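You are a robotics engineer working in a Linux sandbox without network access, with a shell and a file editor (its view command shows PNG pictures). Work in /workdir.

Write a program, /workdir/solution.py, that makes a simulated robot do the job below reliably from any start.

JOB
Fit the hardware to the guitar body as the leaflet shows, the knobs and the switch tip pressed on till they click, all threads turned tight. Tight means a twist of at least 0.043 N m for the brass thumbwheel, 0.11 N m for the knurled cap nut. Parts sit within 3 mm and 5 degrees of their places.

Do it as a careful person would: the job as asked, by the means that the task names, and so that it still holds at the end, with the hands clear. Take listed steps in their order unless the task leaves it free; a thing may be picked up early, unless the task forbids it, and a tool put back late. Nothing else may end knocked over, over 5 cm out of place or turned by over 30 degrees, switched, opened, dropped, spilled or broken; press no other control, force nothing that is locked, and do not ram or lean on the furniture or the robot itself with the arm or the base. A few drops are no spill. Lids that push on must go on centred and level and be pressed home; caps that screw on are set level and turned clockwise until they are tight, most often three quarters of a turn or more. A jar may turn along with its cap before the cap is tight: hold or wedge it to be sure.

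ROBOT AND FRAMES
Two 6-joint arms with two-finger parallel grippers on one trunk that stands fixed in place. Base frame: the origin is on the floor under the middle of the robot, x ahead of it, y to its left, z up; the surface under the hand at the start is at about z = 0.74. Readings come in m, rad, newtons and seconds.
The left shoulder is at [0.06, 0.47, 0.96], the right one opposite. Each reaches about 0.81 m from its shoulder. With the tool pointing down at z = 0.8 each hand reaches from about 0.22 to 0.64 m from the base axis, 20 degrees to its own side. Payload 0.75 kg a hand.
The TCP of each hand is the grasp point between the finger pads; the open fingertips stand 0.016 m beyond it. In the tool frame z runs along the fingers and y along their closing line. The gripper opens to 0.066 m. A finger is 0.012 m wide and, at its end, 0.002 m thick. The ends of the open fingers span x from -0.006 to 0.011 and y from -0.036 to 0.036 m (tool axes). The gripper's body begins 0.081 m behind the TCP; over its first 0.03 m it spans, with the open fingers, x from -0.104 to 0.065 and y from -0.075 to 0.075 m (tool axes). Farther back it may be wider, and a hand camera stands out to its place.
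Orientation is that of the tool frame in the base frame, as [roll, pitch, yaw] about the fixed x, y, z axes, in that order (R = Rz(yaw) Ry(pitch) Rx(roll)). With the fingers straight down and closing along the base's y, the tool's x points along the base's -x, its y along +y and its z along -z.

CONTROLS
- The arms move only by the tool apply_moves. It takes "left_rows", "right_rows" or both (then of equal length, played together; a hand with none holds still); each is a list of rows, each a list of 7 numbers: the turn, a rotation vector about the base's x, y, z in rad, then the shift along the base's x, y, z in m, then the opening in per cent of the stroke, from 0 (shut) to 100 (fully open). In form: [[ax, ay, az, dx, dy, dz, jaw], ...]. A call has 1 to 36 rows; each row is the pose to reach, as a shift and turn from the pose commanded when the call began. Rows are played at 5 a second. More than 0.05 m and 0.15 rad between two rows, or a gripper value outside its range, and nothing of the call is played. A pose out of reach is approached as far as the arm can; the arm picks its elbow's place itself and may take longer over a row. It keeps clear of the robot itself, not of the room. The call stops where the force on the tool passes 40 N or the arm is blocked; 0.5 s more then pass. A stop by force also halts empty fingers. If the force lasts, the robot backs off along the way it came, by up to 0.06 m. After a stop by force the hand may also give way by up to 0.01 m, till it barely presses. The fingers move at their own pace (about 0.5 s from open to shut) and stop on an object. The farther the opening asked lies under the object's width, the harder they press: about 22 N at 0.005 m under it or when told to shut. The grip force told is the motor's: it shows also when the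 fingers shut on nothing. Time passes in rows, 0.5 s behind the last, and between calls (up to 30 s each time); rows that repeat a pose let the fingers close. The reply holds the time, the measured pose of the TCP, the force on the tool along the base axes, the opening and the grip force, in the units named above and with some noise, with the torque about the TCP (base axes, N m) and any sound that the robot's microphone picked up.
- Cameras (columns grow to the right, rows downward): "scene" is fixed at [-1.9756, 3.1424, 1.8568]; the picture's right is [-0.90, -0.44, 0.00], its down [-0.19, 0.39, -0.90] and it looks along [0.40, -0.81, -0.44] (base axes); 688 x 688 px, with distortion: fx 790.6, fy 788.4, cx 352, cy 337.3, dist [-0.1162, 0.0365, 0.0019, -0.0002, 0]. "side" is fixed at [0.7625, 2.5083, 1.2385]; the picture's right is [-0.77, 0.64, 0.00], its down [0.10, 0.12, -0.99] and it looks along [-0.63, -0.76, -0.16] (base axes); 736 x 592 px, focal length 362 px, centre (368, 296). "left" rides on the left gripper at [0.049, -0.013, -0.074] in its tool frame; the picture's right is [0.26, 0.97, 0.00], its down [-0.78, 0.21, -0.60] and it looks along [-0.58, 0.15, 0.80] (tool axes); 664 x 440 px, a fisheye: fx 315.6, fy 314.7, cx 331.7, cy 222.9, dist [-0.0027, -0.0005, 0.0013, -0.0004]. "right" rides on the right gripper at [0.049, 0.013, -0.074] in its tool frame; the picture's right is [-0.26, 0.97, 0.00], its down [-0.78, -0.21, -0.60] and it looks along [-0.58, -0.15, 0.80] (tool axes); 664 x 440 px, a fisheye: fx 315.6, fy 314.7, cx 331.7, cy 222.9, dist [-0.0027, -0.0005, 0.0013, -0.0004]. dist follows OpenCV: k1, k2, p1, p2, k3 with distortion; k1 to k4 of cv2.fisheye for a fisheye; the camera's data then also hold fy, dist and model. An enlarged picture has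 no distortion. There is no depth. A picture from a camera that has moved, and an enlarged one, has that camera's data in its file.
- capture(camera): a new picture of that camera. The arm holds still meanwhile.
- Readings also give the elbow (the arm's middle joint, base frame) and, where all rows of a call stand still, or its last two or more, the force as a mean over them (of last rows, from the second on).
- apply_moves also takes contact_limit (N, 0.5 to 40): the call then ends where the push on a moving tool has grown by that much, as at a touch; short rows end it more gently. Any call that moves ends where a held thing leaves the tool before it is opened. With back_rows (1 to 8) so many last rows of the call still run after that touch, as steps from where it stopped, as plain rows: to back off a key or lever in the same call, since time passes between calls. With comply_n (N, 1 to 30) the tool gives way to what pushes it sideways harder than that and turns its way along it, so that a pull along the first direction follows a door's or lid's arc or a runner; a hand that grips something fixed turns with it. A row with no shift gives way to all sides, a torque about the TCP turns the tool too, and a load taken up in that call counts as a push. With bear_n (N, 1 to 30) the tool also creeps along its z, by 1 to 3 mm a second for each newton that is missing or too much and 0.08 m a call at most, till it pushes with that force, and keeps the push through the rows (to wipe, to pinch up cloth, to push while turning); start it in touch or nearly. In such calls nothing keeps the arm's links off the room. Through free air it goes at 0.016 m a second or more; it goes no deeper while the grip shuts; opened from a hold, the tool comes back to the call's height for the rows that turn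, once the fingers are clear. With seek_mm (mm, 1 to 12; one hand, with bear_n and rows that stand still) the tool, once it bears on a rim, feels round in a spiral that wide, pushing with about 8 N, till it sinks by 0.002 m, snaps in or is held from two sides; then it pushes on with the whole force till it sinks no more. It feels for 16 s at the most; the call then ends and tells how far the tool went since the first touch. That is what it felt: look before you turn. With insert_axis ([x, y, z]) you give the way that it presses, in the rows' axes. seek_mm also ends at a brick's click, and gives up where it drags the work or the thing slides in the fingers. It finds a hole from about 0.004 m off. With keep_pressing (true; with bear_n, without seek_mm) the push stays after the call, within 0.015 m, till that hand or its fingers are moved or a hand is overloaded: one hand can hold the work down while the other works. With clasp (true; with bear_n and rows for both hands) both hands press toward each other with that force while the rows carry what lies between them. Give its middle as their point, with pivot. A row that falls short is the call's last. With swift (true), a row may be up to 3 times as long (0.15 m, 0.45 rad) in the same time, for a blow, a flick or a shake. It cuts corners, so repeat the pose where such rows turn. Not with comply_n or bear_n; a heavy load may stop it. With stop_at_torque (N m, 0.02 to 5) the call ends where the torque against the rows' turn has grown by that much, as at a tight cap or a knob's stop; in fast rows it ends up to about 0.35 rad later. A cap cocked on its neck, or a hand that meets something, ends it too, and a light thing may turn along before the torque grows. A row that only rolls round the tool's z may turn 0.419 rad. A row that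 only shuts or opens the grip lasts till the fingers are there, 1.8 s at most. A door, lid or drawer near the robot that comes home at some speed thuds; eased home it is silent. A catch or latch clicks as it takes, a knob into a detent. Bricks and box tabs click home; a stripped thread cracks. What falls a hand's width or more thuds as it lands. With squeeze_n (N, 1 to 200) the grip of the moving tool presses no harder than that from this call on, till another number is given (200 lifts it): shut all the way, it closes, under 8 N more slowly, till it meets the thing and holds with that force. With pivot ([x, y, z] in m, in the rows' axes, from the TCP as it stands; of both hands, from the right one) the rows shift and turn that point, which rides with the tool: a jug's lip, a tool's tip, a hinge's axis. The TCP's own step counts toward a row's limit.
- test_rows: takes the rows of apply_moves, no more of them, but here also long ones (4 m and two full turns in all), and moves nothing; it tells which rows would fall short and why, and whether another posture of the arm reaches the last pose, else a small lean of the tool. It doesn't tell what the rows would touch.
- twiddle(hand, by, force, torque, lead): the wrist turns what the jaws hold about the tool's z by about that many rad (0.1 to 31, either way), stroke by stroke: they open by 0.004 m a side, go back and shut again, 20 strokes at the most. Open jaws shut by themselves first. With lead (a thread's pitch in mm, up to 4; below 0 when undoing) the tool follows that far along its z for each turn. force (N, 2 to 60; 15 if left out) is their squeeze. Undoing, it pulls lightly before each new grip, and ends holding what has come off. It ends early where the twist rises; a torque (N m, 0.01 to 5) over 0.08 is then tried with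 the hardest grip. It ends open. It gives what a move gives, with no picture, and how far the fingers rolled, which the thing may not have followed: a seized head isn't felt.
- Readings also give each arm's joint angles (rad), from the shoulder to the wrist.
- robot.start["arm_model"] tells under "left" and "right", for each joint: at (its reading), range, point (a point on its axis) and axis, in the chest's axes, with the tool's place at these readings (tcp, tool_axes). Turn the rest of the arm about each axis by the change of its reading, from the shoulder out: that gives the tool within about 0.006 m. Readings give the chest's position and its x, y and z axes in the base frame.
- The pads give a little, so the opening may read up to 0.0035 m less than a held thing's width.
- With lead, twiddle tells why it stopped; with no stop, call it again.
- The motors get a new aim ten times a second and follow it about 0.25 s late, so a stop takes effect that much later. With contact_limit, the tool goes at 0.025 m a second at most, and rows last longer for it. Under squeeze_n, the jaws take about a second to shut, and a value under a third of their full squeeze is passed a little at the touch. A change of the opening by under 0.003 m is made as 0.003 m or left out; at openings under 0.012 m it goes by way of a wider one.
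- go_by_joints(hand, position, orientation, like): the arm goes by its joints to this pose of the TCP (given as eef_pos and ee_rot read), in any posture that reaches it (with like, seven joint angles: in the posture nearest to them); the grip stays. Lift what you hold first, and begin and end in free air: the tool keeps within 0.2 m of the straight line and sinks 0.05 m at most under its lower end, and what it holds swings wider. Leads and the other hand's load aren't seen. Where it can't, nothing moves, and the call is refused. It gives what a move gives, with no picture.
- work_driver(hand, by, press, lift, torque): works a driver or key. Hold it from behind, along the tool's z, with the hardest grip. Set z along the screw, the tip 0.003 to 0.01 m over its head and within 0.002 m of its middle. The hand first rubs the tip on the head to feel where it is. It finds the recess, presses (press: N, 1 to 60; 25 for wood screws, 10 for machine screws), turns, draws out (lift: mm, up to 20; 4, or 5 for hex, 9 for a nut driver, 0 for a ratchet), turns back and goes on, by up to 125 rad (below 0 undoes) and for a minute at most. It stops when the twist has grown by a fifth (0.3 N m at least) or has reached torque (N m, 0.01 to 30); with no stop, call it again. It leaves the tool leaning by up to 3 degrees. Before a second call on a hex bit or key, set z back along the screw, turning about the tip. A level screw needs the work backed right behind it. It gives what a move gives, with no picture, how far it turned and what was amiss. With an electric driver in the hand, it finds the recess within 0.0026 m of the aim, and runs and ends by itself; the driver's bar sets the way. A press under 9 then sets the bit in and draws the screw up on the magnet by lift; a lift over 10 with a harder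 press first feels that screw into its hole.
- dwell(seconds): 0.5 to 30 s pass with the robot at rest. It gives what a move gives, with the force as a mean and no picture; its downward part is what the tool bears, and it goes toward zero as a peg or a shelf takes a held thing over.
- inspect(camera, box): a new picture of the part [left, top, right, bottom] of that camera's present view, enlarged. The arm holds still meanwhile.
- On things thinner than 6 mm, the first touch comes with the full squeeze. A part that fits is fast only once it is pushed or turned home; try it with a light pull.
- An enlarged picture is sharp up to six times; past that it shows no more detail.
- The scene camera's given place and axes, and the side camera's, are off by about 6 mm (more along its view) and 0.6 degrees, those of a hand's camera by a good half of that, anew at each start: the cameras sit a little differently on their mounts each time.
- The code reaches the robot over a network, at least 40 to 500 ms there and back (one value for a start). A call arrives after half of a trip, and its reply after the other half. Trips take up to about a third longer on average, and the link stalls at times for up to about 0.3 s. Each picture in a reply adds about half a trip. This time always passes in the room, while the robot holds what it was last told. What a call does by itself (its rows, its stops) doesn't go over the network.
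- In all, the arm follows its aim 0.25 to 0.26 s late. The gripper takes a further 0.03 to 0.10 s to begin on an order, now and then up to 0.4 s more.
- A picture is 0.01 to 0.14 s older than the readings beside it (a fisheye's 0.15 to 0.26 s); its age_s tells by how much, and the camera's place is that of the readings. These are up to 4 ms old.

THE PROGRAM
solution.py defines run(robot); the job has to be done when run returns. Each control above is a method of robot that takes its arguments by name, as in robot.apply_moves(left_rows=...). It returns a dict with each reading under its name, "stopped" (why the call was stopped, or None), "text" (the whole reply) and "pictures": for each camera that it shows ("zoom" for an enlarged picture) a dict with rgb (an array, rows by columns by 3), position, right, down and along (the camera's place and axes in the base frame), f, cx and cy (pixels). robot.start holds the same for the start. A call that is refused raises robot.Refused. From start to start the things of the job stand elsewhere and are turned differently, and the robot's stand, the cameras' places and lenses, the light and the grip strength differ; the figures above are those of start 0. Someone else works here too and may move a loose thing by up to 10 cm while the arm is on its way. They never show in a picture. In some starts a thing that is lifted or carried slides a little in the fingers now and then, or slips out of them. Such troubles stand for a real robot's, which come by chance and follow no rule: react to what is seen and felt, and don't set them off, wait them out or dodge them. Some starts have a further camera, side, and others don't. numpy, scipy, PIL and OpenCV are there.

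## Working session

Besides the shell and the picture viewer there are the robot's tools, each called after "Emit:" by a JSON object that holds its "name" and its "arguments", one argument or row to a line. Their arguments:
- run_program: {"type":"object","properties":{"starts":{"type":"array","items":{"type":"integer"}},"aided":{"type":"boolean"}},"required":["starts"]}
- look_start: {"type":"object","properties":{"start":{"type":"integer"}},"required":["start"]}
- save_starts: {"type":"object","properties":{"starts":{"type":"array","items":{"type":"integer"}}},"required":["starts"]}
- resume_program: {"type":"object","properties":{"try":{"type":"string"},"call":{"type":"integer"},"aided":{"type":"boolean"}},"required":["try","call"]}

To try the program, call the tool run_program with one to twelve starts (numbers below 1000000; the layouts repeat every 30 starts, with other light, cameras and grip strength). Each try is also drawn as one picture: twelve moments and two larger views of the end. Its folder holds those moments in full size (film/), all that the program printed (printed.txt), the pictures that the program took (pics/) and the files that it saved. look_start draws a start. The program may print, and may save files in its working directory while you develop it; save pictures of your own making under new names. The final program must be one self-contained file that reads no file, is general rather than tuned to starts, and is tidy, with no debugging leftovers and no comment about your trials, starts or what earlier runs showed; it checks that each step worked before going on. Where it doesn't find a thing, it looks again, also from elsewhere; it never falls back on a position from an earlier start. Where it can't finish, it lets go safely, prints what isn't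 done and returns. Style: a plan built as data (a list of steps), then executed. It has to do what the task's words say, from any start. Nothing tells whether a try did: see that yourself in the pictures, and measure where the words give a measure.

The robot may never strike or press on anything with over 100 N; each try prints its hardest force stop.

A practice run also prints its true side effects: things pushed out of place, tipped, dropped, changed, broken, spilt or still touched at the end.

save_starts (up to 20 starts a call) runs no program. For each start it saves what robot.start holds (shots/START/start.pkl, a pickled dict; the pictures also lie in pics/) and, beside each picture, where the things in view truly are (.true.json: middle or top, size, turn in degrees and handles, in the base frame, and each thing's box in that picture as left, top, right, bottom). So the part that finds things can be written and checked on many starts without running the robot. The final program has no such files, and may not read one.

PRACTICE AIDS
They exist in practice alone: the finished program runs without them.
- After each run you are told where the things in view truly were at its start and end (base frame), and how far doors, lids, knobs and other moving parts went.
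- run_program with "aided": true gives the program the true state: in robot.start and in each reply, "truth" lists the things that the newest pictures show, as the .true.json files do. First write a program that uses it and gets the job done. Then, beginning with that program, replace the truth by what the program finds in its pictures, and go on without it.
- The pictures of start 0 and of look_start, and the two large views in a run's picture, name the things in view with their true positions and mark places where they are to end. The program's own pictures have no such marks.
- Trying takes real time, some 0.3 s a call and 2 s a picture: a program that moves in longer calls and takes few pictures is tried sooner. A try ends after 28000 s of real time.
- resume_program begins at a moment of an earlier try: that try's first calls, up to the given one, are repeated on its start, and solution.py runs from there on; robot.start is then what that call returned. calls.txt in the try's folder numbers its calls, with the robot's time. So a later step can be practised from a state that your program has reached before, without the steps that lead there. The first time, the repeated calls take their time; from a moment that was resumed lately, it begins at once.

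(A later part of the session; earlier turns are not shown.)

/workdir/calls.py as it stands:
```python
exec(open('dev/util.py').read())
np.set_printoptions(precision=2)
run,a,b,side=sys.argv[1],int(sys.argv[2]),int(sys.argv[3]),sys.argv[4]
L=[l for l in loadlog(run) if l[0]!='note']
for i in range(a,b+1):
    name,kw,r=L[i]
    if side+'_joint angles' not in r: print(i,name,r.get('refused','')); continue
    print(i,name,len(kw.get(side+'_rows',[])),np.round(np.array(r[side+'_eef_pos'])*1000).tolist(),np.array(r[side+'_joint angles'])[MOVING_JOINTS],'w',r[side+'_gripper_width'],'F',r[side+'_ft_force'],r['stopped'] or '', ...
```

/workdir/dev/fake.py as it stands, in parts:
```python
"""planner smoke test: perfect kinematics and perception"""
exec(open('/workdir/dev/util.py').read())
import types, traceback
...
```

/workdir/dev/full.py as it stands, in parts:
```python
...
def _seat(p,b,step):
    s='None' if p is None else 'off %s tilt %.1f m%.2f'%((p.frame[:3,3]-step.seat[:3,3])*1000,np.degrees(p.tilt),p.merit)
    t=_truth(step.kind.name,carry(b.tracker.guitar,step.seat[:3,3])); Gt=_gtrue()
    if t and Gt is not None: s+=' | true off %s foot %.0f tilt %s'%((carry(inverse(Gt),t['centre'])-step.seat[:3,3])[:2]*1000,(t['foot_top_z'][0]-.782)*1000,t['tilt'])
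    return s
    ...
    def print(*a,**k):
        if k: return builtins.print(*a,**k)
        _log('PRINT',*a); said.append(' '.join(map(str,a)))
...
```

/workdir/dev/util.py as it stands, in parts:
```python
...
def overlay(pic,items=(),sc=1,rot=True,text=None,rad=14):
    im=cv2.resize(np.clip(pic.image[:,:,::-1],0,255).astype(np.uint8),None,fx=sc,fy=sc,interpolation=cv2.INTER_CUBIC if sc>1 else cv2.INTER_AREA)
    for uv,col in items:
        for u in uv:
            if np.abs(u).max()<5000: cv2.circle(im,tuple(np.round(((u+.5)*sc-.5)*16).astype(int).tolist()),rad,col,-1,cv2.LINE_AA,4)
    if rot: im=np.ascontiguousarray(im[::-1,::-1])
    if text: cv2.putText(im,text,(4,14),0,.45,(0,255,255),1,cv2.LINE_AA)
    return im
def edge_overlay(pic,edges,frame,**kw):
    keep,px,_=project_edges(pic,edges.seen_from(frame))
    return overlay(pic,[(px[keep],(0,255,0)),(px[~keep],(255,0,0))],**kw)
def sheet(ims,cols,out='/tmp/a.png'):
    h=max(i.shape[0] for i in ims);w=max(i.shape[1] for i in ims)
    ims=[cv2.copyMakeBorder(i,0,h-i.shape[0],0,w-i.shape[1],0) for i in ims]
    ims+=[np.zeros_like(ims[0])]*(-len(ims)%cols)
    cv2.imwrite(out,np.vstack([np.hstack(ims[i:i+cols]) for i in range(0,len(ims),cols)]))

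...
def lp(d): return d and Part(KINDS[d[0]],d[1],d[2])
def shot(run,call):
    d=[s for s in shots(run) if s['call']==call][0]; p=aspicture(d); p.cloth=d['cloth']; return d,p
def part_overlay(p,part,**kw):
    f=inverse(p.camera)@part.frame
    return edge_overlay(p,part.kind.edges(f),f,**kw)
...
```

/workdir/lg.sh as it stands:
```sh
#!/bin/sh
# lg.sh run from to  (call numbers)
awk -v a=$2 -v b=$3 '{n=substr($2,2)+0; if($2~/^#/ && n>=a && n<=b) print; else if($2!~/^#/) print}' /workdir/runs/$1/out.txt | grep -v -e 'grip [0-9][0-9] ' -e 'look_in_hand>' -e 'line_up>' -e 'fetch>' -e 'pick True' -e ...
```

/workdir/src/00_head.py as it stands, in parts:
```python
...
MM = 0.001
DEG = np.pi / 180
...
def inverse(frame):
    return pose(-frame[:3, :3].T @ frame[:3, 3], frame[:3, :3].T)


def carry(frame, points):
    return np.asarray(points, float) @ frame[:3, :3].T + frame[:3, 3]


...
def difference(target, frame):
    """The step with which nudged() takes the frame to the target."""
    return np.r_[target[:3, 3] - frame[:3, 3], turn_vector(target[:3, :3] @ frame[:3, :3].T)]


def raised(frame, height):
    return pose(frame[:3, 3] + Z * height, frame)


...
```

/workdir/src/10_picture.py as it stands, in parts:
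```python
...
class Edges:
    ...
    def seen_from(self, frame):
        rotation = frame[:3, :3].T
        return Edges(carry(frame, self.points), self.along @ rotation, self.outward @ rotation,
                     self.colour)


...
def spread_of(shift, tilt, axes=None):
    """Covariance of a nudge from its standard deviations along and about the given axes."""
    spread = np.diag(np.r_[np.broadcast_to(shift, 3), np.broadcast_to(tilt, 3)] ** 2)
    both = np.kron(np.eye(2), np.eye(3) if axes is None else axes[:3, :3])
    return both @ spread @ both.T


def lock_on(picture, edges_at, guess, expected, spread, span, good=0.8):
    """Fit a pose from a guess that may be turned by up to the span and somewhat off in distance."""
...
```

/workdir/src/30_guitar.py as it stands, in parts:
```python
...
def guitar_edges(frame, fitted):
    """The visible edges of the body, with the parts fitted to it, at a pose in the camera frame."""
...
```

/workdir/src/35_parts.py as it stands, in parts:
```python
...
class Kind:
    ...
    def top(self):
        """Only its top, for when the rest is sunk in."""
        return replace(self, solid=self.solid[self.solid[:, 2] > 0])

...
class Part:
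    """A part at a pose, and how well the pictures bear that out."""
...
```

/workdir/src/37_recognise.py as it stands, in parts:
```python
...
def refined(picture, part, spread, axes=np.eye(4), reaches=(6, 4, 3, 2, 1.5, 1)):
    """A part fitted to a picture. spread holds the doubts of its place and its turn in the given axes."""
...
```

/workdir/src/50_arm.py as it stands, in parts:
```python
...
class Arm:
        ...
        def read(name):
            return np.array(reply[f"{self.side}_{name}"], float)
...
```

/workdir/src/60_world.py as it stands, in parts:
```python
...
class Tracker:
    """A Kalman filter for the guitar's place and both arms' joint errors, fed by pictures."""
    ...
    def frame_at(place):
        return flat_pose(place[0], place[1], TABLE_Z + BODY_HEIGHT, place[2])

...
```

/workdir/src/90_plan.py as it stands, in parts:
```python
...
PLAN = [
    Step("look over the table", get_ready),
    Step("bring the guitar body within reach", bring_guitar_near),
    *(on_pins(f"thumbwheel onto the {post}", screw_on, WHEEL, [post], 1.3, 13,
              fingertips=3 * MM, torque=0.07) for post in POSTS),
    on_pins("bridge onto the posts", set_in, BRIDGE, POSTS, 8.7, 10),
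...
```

```bash
cd /workdir; cat > t38.py <<'EOF'
exec(open('dev/util.py').read())
np.set_printoptions(precision=1)
ims=[]
for st,call,i in ((2,306,5),(10,290,5),(17,374,5),(6,562,12),(12,446,8),(20,634,10)):
    d,p=shot(f'020_start{st}',call); step=PLAN[i]; guitar=Tracker.frame_at(d['place'])
    shown = step.kind.top() if step.seat[2, 3] < 0 else step.kind
    doubt = ((0.4 * MM, 0.4 * MM, 2 * MM), np.array([1.5, 1.5, 0.7]) * DEG)
    fits=[refined(p, Part(shown, guitar @ raised(step.seat, lift * MM)), doubt, guitar) for lift in (0, 2.5, 5, 7.5)]
    for f in fits: print(st,difference(inverse(guitar)@f.frame,step.seat)[:3]*1000,'%.1f m%.2f'%(np.degrees(f.tilt),f.merit))
    ims.append(part_overlay(p,max(fits,key=lambda f:f.merit),sc=.6,rad=20))
for call in (597,633):
    s,p=shot('020_start20',call)
    if s['held']: p.blockers.append(carry(inverse(p.camera),lp(s['held']).seen_from(s['tool']).envelope))
    G=Tracker.frame_at(s['place']); f=inverse(p.camera)@G; fitted=[lp(x) for x in s['fitted']]
    fit=lock_on(p,lambda fr:guitar_edges(fr,fitted),f,f,spread_of(1.2*MM,.4*DEG),1.5*DEG)
    ims.append(edge_overlay(p,guitar_edges(fit.frame,fitted),fit.frame,sc=.6,rad=14,text='%d/%d'%(fit.matched,fit.missed)))
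print([(x[0],x[1][:3,3]*1000) for x in s['fitted']])
sheet(ims,4)
EOF
python3 t38.py;  grep -e glance -e look_at_seat -e STEP runs/020_start20/out.txt | cut -c1-150 | sed 's/  */ /g' | tail -32 | head -22
```

```text
2 [ 1.2 -0.4 -2.6] 2.6 m0.72
2 [ 1.3 -0.9 -1.6] 5.0 m0.59
2 [-0.  -0.3  5.1] 0.6 m0.38
2 [-0.  -0.3  6.2] 1.1 m0.41
10 [ 2.1 -1.8 -2.9] 4.8 m0.57
10 [-0.   0.5  1.9] 1.4 m-0.20
10 [0.2 0.4 5.2] 1.7 m-0.06
10 [0.1 0.4 6.1] 1.8 m-0.03
17 [ 1.8 -0.4 -3.5] 2.6 m0.79
17 [ 1.9 -0.7 -3. ] 4.4 m0.72
17 [ 2.1 -1.  -0.4] 6.1 m0.10
17 [ 2.  -1.1  0.4] 3.4 m0.09
6 [-0.8  0.6  1.4] 6.0 m1.00
6 [-0.9  1.   7.9] 7.4 m0.67
6 [-1.   1.   9.4] 6.5 m0.63
6 [-1.   1.1 10.5] 6.0 m0.67
12 [-0.2 -0.1 -3.1] 0.6 m1.33
12 [-0.2 -0.1 -3.1] 0.6 m1.33
12 [0.1 0.1 6.4] 1.4 m0.00
12 [-0.   0.1  6.5] 1.2 m0.01
20 [-0.7 -2.2 -0.5] 0.9 m0.88
20 [-0.3 -1.2 -1.6] 2.6 m0.53
20 [-0.5 -0.1  8. ] 1.2 m0.30
20 [-0.6 -0.2  8.1] 1.3 m0.27
[('thumbwheel', array([-37. , -48.4,   1.7])), ('thumbwheel', array([ 37. , -48.3,   1.6])), ('bridge', array([ -0.3, -48.2,   7.5])), ('tailpiece', array([  0.2, -94.3,   4.9])), ('cap nut', array([-41. , -93.9,  16.2])), ('cap nut', array([ 41.3, -94.1,  15.8])), ('cream pickup', array([ -0.1,  84.2, -13.7])), ('black pickup', array([  0.9,  -0.3, -15.5]))]
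 492.3 #315 ==== STEP 5 tailpiece onto the studs
 512.8 #331 glance_at_guitar [-0.2 0. 0.6] [ 0.1 -0.1 0. ] place [393.4 -39.5] 314.7 true [385.3 -34.7] -45 held in G [ -0.3 -94.7 45.5] til
 524.9 #341 glance_at_guitar [-0.1 0.2 0.5] [ 0.1 -0.1 0. ] place [393.1 -39.3] 314.7 true [385.3 -34.7] -45
 524.9 #342 look_at_seat off [ 0.2 -0.3 0.1] tilt 0.8 m1.05 | true off [4.2 0.3] foot 5 tilt 0
 524.9 #342 ==== STEP 6 cap nut onto the near stud
 569.2 #369 glance_at_guitar [0.1 0.2 0.2] [-0. 0. -0.] place [393. -39.1] 314.6 true [385.3 -34.7] -45 held in G [-41.4 -95.2 48.8] tilt 5.4 
 597.1 #384 glance_at_guitar [-0.4 -0.5 0.1] [-0. 0. 0.1] place [392.6 -40.4] 314.9 true [384.5 -36.9] -44
 692.2 #424 glance_at_guitar [-0.5 -0.5 0.2] [-0.1 -0. 0.1] place [392.3 -40.6] 315.0 true [384.5 -37.9] -44
 692.2 #425 look_at_seat off [ 0. 0.1 -0.3] tilt 1.7 m0.93 | true off [1.6 0.2] foot 16 tilt 0
 692.2 #425 ==== STEP 7 cap nut onto the far stud
 735.5 #451 glance_at_guitar [ 0.1 -0.4 -0.2] [-0. -0. 0.] place [392.4 -40.9] 315.0 true [384.5 -37.9] -44 held in G [ 40.1 -93.4 47.6] tilt 0
 762.3 #465 glance_at_guitar [-0.2 -0.1 -0.2] [-0.1 -0. 0.1] place [392.2 -40.9] 315.1 true [383.5 -37.9] -44
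 866.8 #506 glance_at_guitar [-0.3 -0.1 -0.1] [-0.1 0.1 0.1] place [392.1 -40.9] 315.1 true [383.5 -37.9] -44
 866.8 #507 look_at_seat off [ 0.3 -0.1 -0.7] tilt 1.2 m0.88 | true off [1.6 0.2] foot 16 tilt 0
 866.8 #507 ==== STEP 8 cream pickup into the neck cavity
 886.3 #524 glance_at_guitar [-0.3 -0.5 -0.2] [-0.1 -0.1 0. ] place [391.7 -41.2] 315.1 true [383.5 -37.9] -44 held in G [-1.5 85.1 29.1] tilt 0
 896.7 #533 glance_at_guitar [-0. -0.1 -0.6] [ 0.1 -0.1 -0. ] place [391.6 -41.6] 315.1 true [383.5 -37.9] -44
 896.7 #534 look_at_seat off [-0.1 0.2 0.3] tilt 0.2 m1.33 | true off [2.6 0.4] foot -14 tilt 0
 896.7 #534 ==== STEP 9 black pickup into the bridge cavity
 944.6 #570 glance_at_guitar [0.2 0.1 0.3] [-0. -0.1 0. ] place [391.7 -41.4] 315.1 true [383.5 -37.9] -44 held in G [-1.4 -0.9 27.8] tilt 0.6 
 957.3 #581 glance_at_guitar [ 0.1 -0.1 -0. ] [-0.1 -0.1 -0. ] place [391.8 -41.4] 315.1 true [383.5 -37.9] -44
 957.3 #582 look_at_seat off [ 0.9 -0.3 -1.5] tilt 0.7 m0.90 | true off [1.8 0.3] foot -14 tilt 0
```

View /tmp/a.png

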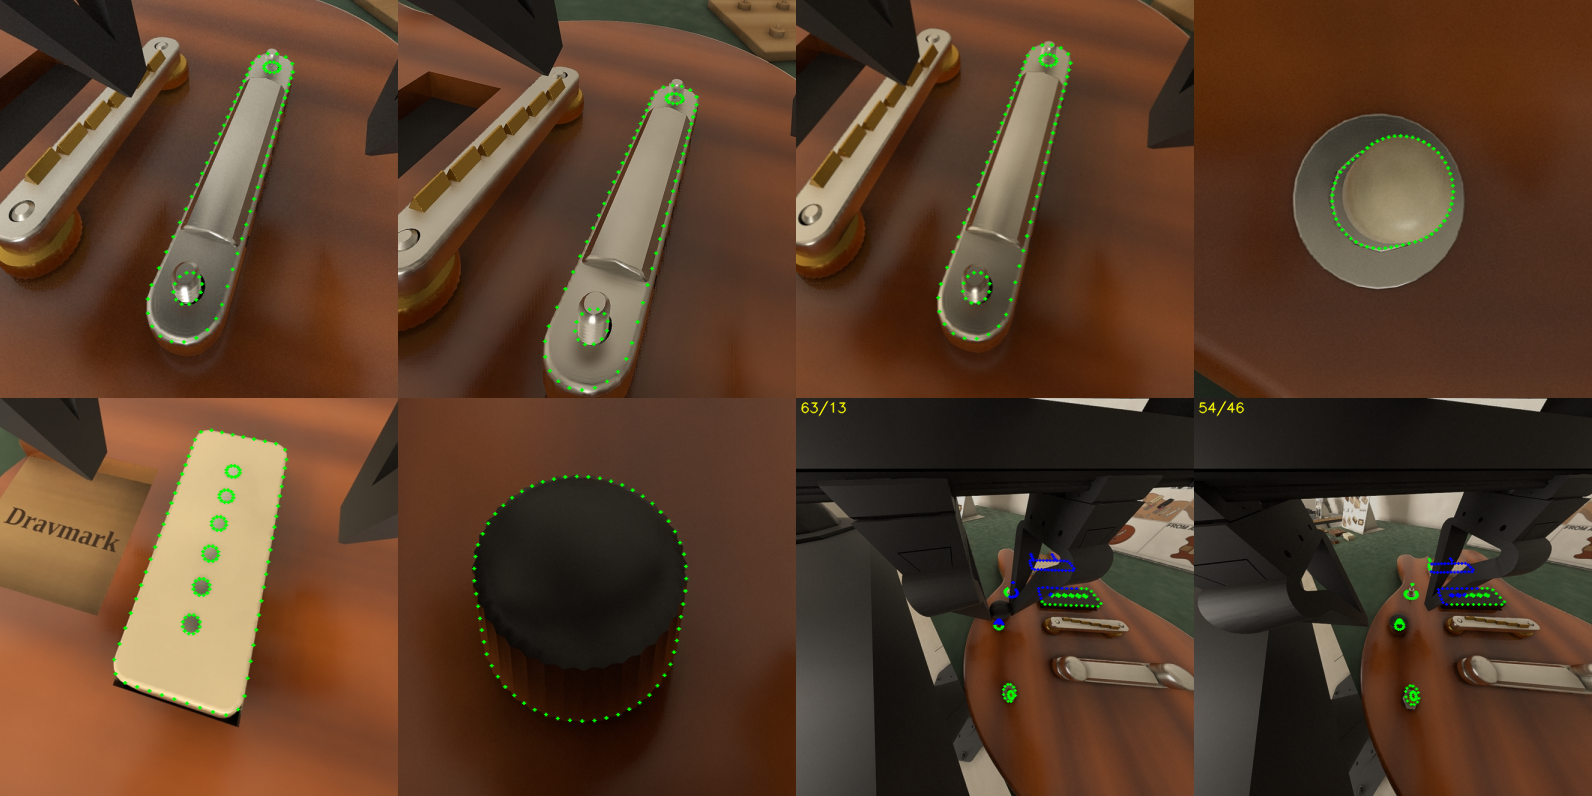

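```bash
cd /workdir; ./lg.sh 020_start9 0 9999 190 | grep -A75 'STEP 2' | grep -v -e 'move miss.*F \[ *-\?[0-9]\.[0-9]* *-\?[0-9]\.[0-9]* *-\?[0-9]\.[0-9]* *\]$' -e 'roll to' | head -50; grep -n -e stopped runs/020_start9/out.txt | grep -v torque | cut -c1-220
```

```text
#82 ==== STEP 2 thumbwheel onto the near post
#82 examine> thumbwheel [ 442. -340. 753.7] tilt 0 head 0 m0.75 lean 0 twist 330 off 0
#85 examine thumbwheel [ 440.4 -337.1 760. ] tilt 0 head 0 m1.06 | err [2.4 3.9 1. ] ttilt 0 tyaw 87.0
#85 pick> right thumbwheel lean 0 twist 15 off 0
#96 grip 0 -> F [-0.5 0.1 0. ]
#98 look_in_hand [ 3.6 0.3 15.9] rot [-0.3 -0.6 0. ] m1.07
#98 insert> 
#101 PRINT thumbwheel onto the near post: the thumbwheel slipped out of the fingers
#101 recover> 
#102 grip 0 -> F [0.2 0.2 0.1]
#105 study_guitar> 
#109 glance_at_guitar [-0.5 0.1 -0.1] [-0. 0.1 0. ] place [393.3 -23.7] 327.0 true [391.2 -26.1] -33
#112 glance_at_guitar [ 0.4 -0.7 -0. ] [-0.1 -0. -0. ] place [393.6 -23.9] 327.1 true [391.2 -26.1] -33
#112 examine> thumbwheel [ 444. -294. 753.7] tilt 0 head 0 m0.82 lean 0 twist 0 off 0
#115 examine thumbwheel [ 441.4 -292.9 759.8] tilt 1 head 0 m1.06 | err [1.4 3.1 0.8] ttilt 0 tyaw 87.0
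#115 pick> right thumbwheel lean 0 twist 30 off 0
#123 grip 0 -> F [ 0. -0.7 0.3]
#125 look_in_hand [ 2.4 0.1 15.5] rot [ 0.3 -0.4 0. ] m1.18
#125 insert> 
#129 look_in_hand [ 2.4 0.2 15.7] rot [0.3 0.1 0. ] m1.08
#130 glance_at_guitar [ 0. -0. 0.1] [-0.2 -0.1 -0. ] place [393.6 -23.8] 327.1 true [391.2 -26.1] -33 held in G [-37.4 -48.3 41.6] tilt 0.7 yaw 60.2 true [-35.5 -46.8 41. ] ttilt 1 tyaw 141
#137 depth_in 5.2
#138 depth_in 14.0
#139 grip 0 -> F [ 0.9 -0.1 -2.4]
#141 turn_tight> 
#143 glance_at_guitar [ 0. -0. -0.2] [-0.1 -0. -0. ] place [393.6 -23.6] 327.1 true [391.2 -26.1] -33
#177 turn_tight True
#179 glance_at_guitar [-0. -0.3 0.2] [-0.1 -0.1 0. ] place [393.6 -23.7] 327.1 true [391.2 -26.1] -33
#180 look_at_seat off [-0.9 -0.3 0.1] tilt 0.3 m0.94 | true off [2.1 0.4] foot 2 tilt 0
#180 PRINT done: thumbwheel onto the near post
#180 ==== STEP 3 thumbwheel onto the far post
#180 survey> 
#196 update knob 596 -262 m0.87; knob 638 -408 m0.84; cap nut 586 -324 m0.80; cap nut 638 -456 m0.80; switch tip 378 -250 m0.79; cream pickup 562 276 m0.88; black pickup 552 420 m0.84; tailp
#197 survey> 
#211 update cream pickup 562 276 m0.88; black pickup 552 418 m0.83; tailpiece 676 416 m0.95; bridge 456 270 m0.74; thumbwheel 260 50 m0.72; knob 596 -262 m0.87; knob 638 -408 m0.84; cap nut 
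#211 examine> thumbwheel [260. 50. 743.7] tilt 0 head 0 m0.72 lean -8 twist 90 off 0
#215 examine thumbwheel [258.5 50.5 743.4] tilt 1 head 0 m0.99 | err [0.5 2.5 0.4] ttilt 0 tyaw -91.0
128: 319.4 #219      move miss [-14.3  -2.1 -39.1] z 795.0 F [0.7 2.7 1.8] T [-0.06, 0.02, -0.03] w 32.6 stopped in row 5 (right hand): the force on the tool passed its limit at 40 N (the readings are from after the stop
130: 322.8 #221      move miss [-14.   -2.3 -39.1] z 795.0 F [0.2 4.4 3.1] T [-0.07, -0.05, -0.01] w 32.6 stopped in row 5 (right hand): the force on the tool passed its limit at 40 N (the readings are from after the sto
140: 336.4 #232      move miss [-13.7  -3.7 -39.1] z 794.9 F [0.1 1.6 1.1] T [-0.02, 0.03, -0.04] w 33.5 stopped in row 5 (right hand): the force on the tool passed its limit at 40 N (the readings are from after the stop
142: 339.8 #234      move miss [-14.1  -3.8 -39. ] z 794.8 F [-0.2  1.8  1.5] T [-0.01, -0.04, -0.01] w 33.5 stopped in row 5 (right hand): the force on the tool passed its limit at 40 N (the readings are from after the 
```

```bash
cd /workdir; ./lg.sh 020_start13 0 400 190 | grep -A85 'STEP 4' | grep -v -e 'move miss.*F \[ *-\?[0-4]\.[0-9]* *-\?[0-4]\.[0-9]* *-\?[0-4]\.[0-9]* *\]$' -e 'roll to' -e 'observe' | head -70
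```

```text
#234 ==== STEP 4 bridge onto the posts
#234 examine> bridge [690. 282. 744.5] tilt 0 head 84 m0.69 None
#239 examine bridge [690. 286.3 745.6] tilt 2 head 87 m0.80 | err [-7. 6.3 -1.4] ttilt 0 tyaw -6.0
#239 restage> 
#239 pick> left bridge lean 36 twist 210 off 0
#247 grip 0 -> F [ 1.1 -0.3 -1.1]
#248 move miss [ 1.2 -0.5 3.7] z 798.9 F [ 5.7 0.3 -2. ]
#249 look_in_hand [ 3.1 0.7 25.2] rot [ 1.1 35.7 0. ] m0.86
#249 put_down> 
#254 grip 0 -> F [ 0.2 -0.3 -2.9]
#256 examine> bridge [428.8 433.7 744.3] tilt 1 head 174 m0.86 lean 8 twist 180 off 0
#260 examine bridge [426.6 433. 745.2] tilt 1 head 175 m1.38 | err [-7.4 3. -1.8] ttilt 0 tyaw 84.0
#260 pick> left bridge lean 8 twist 180 off 0
#265 grip 0 -> F [ 1.5 0.2 -0.3]
#266 PRINT bridge onto the posts: the bridge slipped out of the fingers
#266 recover> 
#267 grip 0 -> F [0.7 0.2 0.4]
#270 study_guitar> 
#274 glance_at_guitar [-0.6 -0.3 -0.6] [ 0. 0.1 -0.1] place [385.8 -23.1] 326.0 true [391.9 -24.9] -34
#277 glance_at_guitar [1.2 0.1 0.5] [ 0. -0.2 0.1] place [386.2 -23. ] 326.0 true [391.9 -24.9] -34
#277 survey> 
#292 update cream pickup 546 268 m0.89; black pickup 432 326 m0.84; tailpiece 564 422 m0.85; bridge 424 426 m0.82; knob 662 -334 m0.87; knob 670 -406 m0.85; cap nut 394 -326 m0.83; switch ti
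#292 examine> bridge [424. 426. 744.5] tilt 0 head 168 m0.82 lean 8 twist 180 off 0
#295 examine bridge [422.7 428.3 745. ] tilt 1 head 167 m1.42 | err [-7.3 3.3 -2. ] ttilt 0 tyaw 76.0
#295 pick> left bridge lean 8 twist 180 off 0
#299 grip 0 -> F [-0.3 1. 0.8]
#301 look_in_hand [ 4.2 0. 16.3] rot [0.1 7.9 0. ] m1.18
#301 insert> 
#305 look_in_hand [ 4.5 -0. 17.3] rot [0.1 8.4 0. ] m1.26
#306 glance_at_guitar [0. 0. 4.] [-0. -0.1 0. ] place [386.8 -23.8] 325.9 true [391.9 -24.9] -34 held in G [ -1.3 -48.4 33.1] tilt 0.9 yaw 179.9 true [ 1.7 -47.2 34. ] ttilt 1 tyaw 90
#307 move miss [-0.2 -0.8 5.5] z 820.8 F [ 3.6 -8.7 -0.5]
#309 move miss [-1.8 2.5 -4.9] z 831.3 F [ 3.1 -6.4 -0.6]
#310 move miss [-0.4 -1.5 3.8] z 822.5 F [ 5.1 -8. -1.2]
#313 depth_in 5.3
#314 move miss [ 0.6 -0.6 -4.4] z 815.8 F [-0.9 -0.2 6.8]
#314 depth_in 7.1
#315 rub [1.] off [ 1.6 -2.8 7.1] F [ 3.7 -8.5 1.3]
#316 grip 0 -> F [-1.3 2.5 -1.6]
#320 glance_at_guitar [-0.1 0.4 -1.4] [ 0. -0. 0.] place [386.5 -22.8] 325.9 true [391.9 -24.9] -34
#321 look_at_seat None | true off [ 8.3 -28.5] foot -3 tilt 129
#321 PRINT bridge onto the posts: the bridge is not home
#321 recover> 
#325 study_guitar> 
#328 glance_at_guitar [-0.5 -0.1 -1.5] [ 0.1 0.1 -0.1] place [386.1 -23.5] 325.9 true [391.9 -24.9] -34
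#331 glance_at_guitar [1.4 0.3 0.4] [ 0. -0.2 0.2] place [386.6 -23.5] 325.9 true [391.9 -24.9] -34
#331 examine> bridge [359.6 -62.6 805.5] tilt 0 head -34 m1.00 lean 8 twist 0 off 0
#334 examine None
#334 look_about> 
#341 update cream pickup 534 272 m0.81; black pickup 438 336 m0.76; bridge 350 -92 m0.65; tailpiece 558 400 m0.59; knob 650 -332 m0.76; cap nut 416 -406 m0.73; switch tip 418 -270 m0.69; cap
#341 examine> bridge [350. -92. 786.5] tilt 0 head 144 m0.65 lean 15 twist 180 off 0
#348 examine None
#348 look_about> 
#355 update cream pickup 540 274 m0.76; black pickup 438 338 m0.72; bridge 350 -92 m0.62; tailpiece 560 400 m0.51; knob 650 -330 m0.73; cap nut 416 -406 m0.81; cap nut 390 -328 m0.76; switch
#355 examine> bridge [350. -92. 786.5] tilt 0 head 144 m0.62 lean 15 twist 180 off 0
#362 examine bridge [348.4 -94.8 785.4] tilt 79 head 146 m0.64 | err [-7.6 -1.8 -3.6] ttilt 129 tyaw -125.0
#362 restage> 
#362 pick> left bridge lean 22 twist 180 off 0
#367 move miss [-1.3 -0.1 2.7] z 816.8 F [ 2.4 -6.9 -1.9]
#369 move miss [-0.6 0.1 2.9] z 797.1 F [ 3. -5.7 -1.9]
#370 move miss [-0.4 -1.1 2. ] z 797.9 F [ 3.4 -7.4 -1.7]
#372 grip 0 -> F [ 1.1 -0.9 0.3]
#373 grip 0 -> F [-0.6 4.1 0.5]
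```

```bash
cd /workdir; ./lg.sh 020_start21 0 9999 190 | grep -A400 'STEP 12' | grep -e glance -e look_in -e rub -e pick -e PRINT | sed 's/place.*held in G/G/' | head -48
```

```text
#705 pick> right switch tip lean 0 twist 15 off 0
#711 look_in_hand [ 2.3 -0.1 17.8] rot [ 0.4 -0.7 0. ] m1.00
#715 look_in_hand [ 2.3 -0.1 17.8] rot [ 0.4 -0.7 0. ] m1.00
#716 glance_at_guitar [0.6 0. 0.3] [ 0. -0. 0.2] G [-88.9 10.1 50.5] tilt 0.0 yaw 89.7 true [-87. 10.2 50. ] ttilt 0 tyaw -111
#721 rub [1. 1.5] off [0. 0.1 3. ] F [-4.2 -9.1 4.5]
#722 rub [2. 2.5] off [0. 0.1 2.9] F [-5.6 -9.2 4.3]
#723 rub [3. 3.] off [0.2 0.3 3.3] F [-5.6 -9.5 3.8]
#726 look_in_hand [ 3.2 -0.1 17.4] rot [0.5 2.8 0. ] m0.95
#727 glance_at_guitar [ 0.4 -0.2 -0. ] [ 0.1 -0.1 0.1] G [-87.3 10.1 46.8] tilt 3.8 yaw 89.7 true [-85.6 10.2 47. ] ttilt 5 tyaw -116
#735 rub [1. 1.5] off [-0.3 -0.1 3.4] F [-3.9 -6.4 2.6]
#736 rub [2. 2.5] off [-0.3 0.1 3.3] F [-5.2 -8.5 4.5]
#737 rub [3. 3.] off [-0.2 0.2 3.6] F [-5.3 -9.3 4.3]
#740 look_in_hand [ 3.4 -0.1 17.4] rot [0.5 3.4 0. ] m0.89
#741 glance_at_guitar [ 0.3 -0.2 0.1] [ 0.1 -0. 0.2] G [-87.6 9.9 47.7] tilt 1.1 yaw 89.8 true [-85.6 10.2 47. ] ttilt 3 tyaw -116
#749 rub [1. 1.5] off [1.5 3.1 6. ] F [-3.3 -4.9 4.5]
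#750 rub [2. 2.5] off [0.9 2.4 5.9] F [-3.5 -5. 3.7]
#751 rub [3. 3.] off [0.4 0.8 3.2] F [-4.9 -8.8 4.6]
#754 look_in_hand [ 3.9 -0. 16.9] rot [0.5 5.9 0. ] m0.90
#755 glance_at_guitar [0.1 0. 0. ] [ 0.1 -0.1 0.1] G [-88.2 12.2 44.5] tilt 1.9 yaw 89.8 true [-86.3 12.3 44. ] ttilt 4 tyaw -117
#762 rub [1. 1.5] off [-0. 0.3 5. ] F [-5.2 -9.1 4.3]
#763 rub [2. 2.5] off [0. 0.3 4.6] F [-5.4 -8.7 2.6]
#764 rub [3. 3.] off [0.1 0.4 4.6] F [-4. -7.9 2.6]
#767 look_in_hand [ 4. -0. 16.9] rot [0.5 6.5 0. ] m0.99
#768 glance_at_guitar [0.2 0.3 0.1] [ 0.2 -0. 0.1] G [-88.5 11.7 46.2] tilt 0.2 yaw 89.7 true [-86.3 12.3 46. ] ttilt 2 tyaw -117
#773 rub [1. 1.5] off [-0.1 0.1 4.3] F [ -4.7 -10.1 3.7]
#774 rub [2. 2.5] off [-0.1 0.1 4.7] F [-4.6 -9.4 2.9]
#775 rub [3. 3.] off [0.1 0.2 4.5] F [ -6.1 -10.4 3.5]
#776 PRINT switch tip onto the lever: the switch tip won't go into its place
#788 glance_at_guitar [ 0.8 -0.8 0.1] [-0.1 -0.2 -0.2] place [389.5 -39.6] 315.5 true [388.3 -40.7] -45
#791 glance_at_guitar [ 0.2 0.3 -0.6] [-0.2 0.1 -0.1] place [390. -38.8] 315.5 true [388.3 -40.7] -45
#794 pick> right switch tip lean 0 twist 15 off 0
#799 look_in_hand [ 2. -0.1 17.5] rot [ 0.3 -1. 0. ] m1.00
#803 look_in_hand [ 2.1 -0.1 17.6] rot [ 0.4 -0.9 0. ] m0.94
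#804 glance_at_guitar [-0.2 -0.2 0.4] [ 0. -0.1 0.1] G [-89.2 10.7 49.2] tilt 0.3 yaw 90.0 true [-87. 11.6 48. ] ttilt 1 tyaw -121
#808 rub [1. 1.5] off [0.9 1.3 5.7] F [-3.1 -5.8 4.6]
#809 rub [2. 2.5] off [ 0.4 -0.3 3.1] F [ -5.2 -10.9 3.9]
#810 rub [3. 3.] off [ 0.5 -0.1 3.1] F [ -5.5 -11.4 3.1]
#813 look_in_hand [ 2.5 -0.1 17.4] rot [0.5 1.3 0. ] m0.89
#814 glance_at_guitar [ 0. -0.2 -0.1] [0. 0. 0.] G [-88.3 9.5 48.6] tilt 2.4 yaw 90.0 true [-87. 10.2 48. ] ttilt 4 tyaw -120
#818 rub [1. 1.5] off [-0.1 -0. 4.6] F [ -6. -10.3 5.3]
#819 rub [2. 2.5] off [-0.1 0. 3.4] F [-6.5 -9.9 4.5]
#820 rub [3. 3.] off [ 0. -0. 3.3] F [-5.9 -9.5 3.9]
#823 look_in_hand [ 3.2 0. 17.1] rot [0.5 3.8 0. ] m1.00
#824 glance_at_guitar [ 0.3 -0.4 -0.1] [ 0. -0.1 0.2] G [-87.3 10.1 47.9] tilt 2.7 yaw 89.5 true [-84.9 10.9 47. ] ttilt 5 tyaw -120
#828 rub [1. 1.5] off [1.5 2. 6.6] F [-3.3 -6.6 5.2]
#829 rub [2. 2.5] off [-0.2 0.5 4.8] F [-5. -9.5 5.8]
#830 rub [3. 3.] off [-0.2 0.5 4.1] F [-4.7 -9.8 4. ]
#833 look_in_hand [ 3.7 0. 16.7] rot [0.5 5.9 0. ] m0.95
```

```bash
cd /workdir; sed -n 120,146p runs/020_start9/out.txt | cut -c1-150 | sed 's/  */ /g'; python3 calls.py 020_start9 98 101 right | cut -c1-260;  python3 calls.py 020_start9 213 219 right | cut -c1-200; grep -A60 'STEP 12' runs/0[12][09]_*/out.txt | grep -e depth_in | awk '{split($1,a,"/"); printf "%s%s ", (a[2]!=p? "\n" a[2] ": ":""), $NF; p=a[2]}'; cat > t39.py <<'EOF'
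exec(open('dev/util.py').read())
ims=[]
for st,call in ((9,215),(13,305),(13,306),(13,320),(13,321),(13,362)):
    d,p=shot(f'020_start{st}',call); ims.append(overlay(p,sc=.6,text=str(call)))
sheet(ims,3)
EOF
python3 t39.py
```

```text
 265.7 #180 survey> 
 281.0 #196 update knob 596 -262 m0.87; knob 638 -408 m0.84; cap nut 586 -324 m0.80; cap nut 638 -456 m0.80; switch tip 378 -250 m0.79; cream picku
 289.6 #197 survey> 
 301.6 #211 update cream pickup 562 276 m0.88; black pickup 552 418 m0.83; tailpiece 676 416 m0.95; bridge 456 270 m0.74; thumbwheel 260 50 m0.72; 
 301.6 #211 examine> thumbwheel [260. 50. 743.7] tilt 0 head 0 m0.72 lean -8 twist 90 off 0
 313.7 #215 examine thumbwheel [258.5 50.5 743.4] tilt 1 head 0 m0.99 | err [0.5 2.5 0.4] ttilt 0 tyaw -91.0
 313.7 #215 pick> right thumbwheel lean -8 twist 90 off 0
 317.5 #218 move miss [-14. -1.6 -19.5] z 795.0 F [ 2.5 0. 17.7] T [-0.27, -0.29, -0.02] w 33.1 
 319.4 #219 move miss [-14.3 -2.1 -39.1] z 795.0 F [0.7 2.7 1.8] T [-0.06, 0.02, -0.03] w 32.6 stopped in row 5 (right hand): the force on the t
 321.0 #220 move miss [-14.3 -2.4 -39. ] z 794.9 F [ -5.1 -18.5 33.7] T [-0.35, -0.55, -0.4] w 32.4 
 322.8 #221 move miss [-14. -2.3 -39.1] z 795.0 F [0.2 4.4 3.1] T [-0.07, -0.05, -0.01] w 32.6 stopped in row 5 (right hand): the force on the 
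 324.4 #222 move miss [-14.5 -2.7 -38.9] z 794.8 F [ -4. -16.4 33.7] T [-0.55, -0.56, -0.31] w 32.4 
 326.0 #223 move miss [-14.4 -2.7 -38.9] z 794.8 F [ -4.1 -19.7 32.9] T [-0.56, -0.53, -0.35] w 32.6 
 326.8 #224 grip 33 -> F [-2.4 -5.3 4.1] T [-0.01, -0.1, -0.03] w 32.6 
 327.9 #225 grip 33 -> F [-0.7 -1.8 0.9] T [-0.05, 0.0, 0.01] w 32.8 
 329.3 #226 pick False
 329.3 #226 examine> thumbwheel [258.5 50.5 743.4] tilt 1 head 0 m0.99 lean -8 twist 90 off 0
 330.8 #228 examine thumbwheel [258.3 50.3 743.4] tilt 1 head 0 m1.00 | err [0.3 2.3 0.4] ttilt 0 tyaw -91.0
 330.8 #228 pick> right thumbwheel lean -8 twist 90 off 0
 334.7 #231 move miss [-13.5 -3.5 -19.5] z 794.9 F [-0.2 -5.5 19.7] T [-0.17, -0.39, -0.01] w 34.0 
 336.4 #232 move miss [-13.7 -3.7 -39.1] z 794.9 F [0.1 1.6 1.1] T [-0.02, 0.03, -0.04] w 33.5 stopped in row 5 (right hand): the force on the t
 338.0 #233 move miss [-14.4 -3.9 -38.9] z 794.7 F [ -2.9 -11.6 32.8] T [-0.62, -0.47, -0.31] w 33.3 
 339.8 #234 move miss [-14.1 -3.8 -39. ] z 794.8 F [-0.2 1.8 1.5] T [-0.01, -0.04, -0.01] w 33.5 stopped in row 5 (right hand): the force on t
 341.4 #235 move miss [-14.7 -4.1 -38.9] z 794.7 F [ -4.9 -19.2 30.6] T [-0.37, -0.57, -0.26] w 33.5 
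 343.1 #236 move miss [-14.7 -4. -38.9] z 794.7 F [ -5. -20.6 31.4] T [-0.37, -0.52, -0.29] w 33.3 
 343.8 #237 grip 33 -> F [1.2 2.1 5.7] T [-0.16, -0.1, -0.08] w 33.5 
 345.0 #238 grip 33 -> F [1.6 3.7 6.8] T [-0.16, -0.06, -0.09] w 33.5 
98 inspect 
99 apply_moves 3 [440.0, -341.0, 893.0] [0.32 0.27 1.78 0.01 1.1  0.03] w 0.0194 F [0.2, 0.1, -2.5]  []
100 go_by_joints 0 [336.0, -44.0, 892.0] [0.99 0.61 1.23 0.   1.32 0.  ] w 0.0194 F [-1.8, -3.8, -0.6]  []
101 apply_moves 4 [339.0, -46.0, 839.0] [0.99 0.68 1.29 0.   1.18 0.01] w 0.0 F [0.4, -0.2, 1.7] stopped in row 4 (right hand): the held thing left the tool; the commanded pose is now the measured one []
213 go_by_joints 0 [260.0, 51.0, 895.0] [ 1.22  1.01  0.47 -0.04  1.79 -0.39] w 0.0661 F [-2.2, -6.7, -0.1]  []
214 apply_moves 6 [264.0, 52.0, 798.0] [ 1.21  1.06  0.7  -0.04  1.5  -0.38] w 0.0653 F [-1.9, -2.5, 13.4]  []
215 inspect 
216 apply_moves 2 [264.0, 52.0, 798.0] [ 1.22  1.06  0.7  -0.04  1.5  -0.38] w 0.0657 F [-0.6, 0.2, 16.3]  []
217 inspect 
218 apply_moves 3 [274.0, 52.0, 797.0] [ 1.2   1.06  0.71 -0.05  1.48 -0.38] w 0.0331 F [2.5, 0.0, 17.7]  []
219 apply_moves 5 [274.0, 52.0, 797.0] [ 1.2   1.07  0.68 -0.06  1.5  -0.36] w 0.0326 F [0.7, 2.7, 1.8] stopped in row 5 (right hand): the force on the tool passed its limit at 40 N (the readings are 

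019_start26: 3.3 4.3 
019_start8: 3.5 4.9 
020_start12: 3.4 3.6 
020_start17: 3.1 3.2 
020_start2: 1.5 1.4 1.8 1.5 3.0 2.9 
020_start21: 2.5 2.5 2.6 2.2 2.1 2.1 2.2 1.9 
020_start24: 2.6 2.9 4.8 
020_start3: 3.0 3.5 
020_start6: 3.1 3.1 
020_start7: 3.8 3.8 
```

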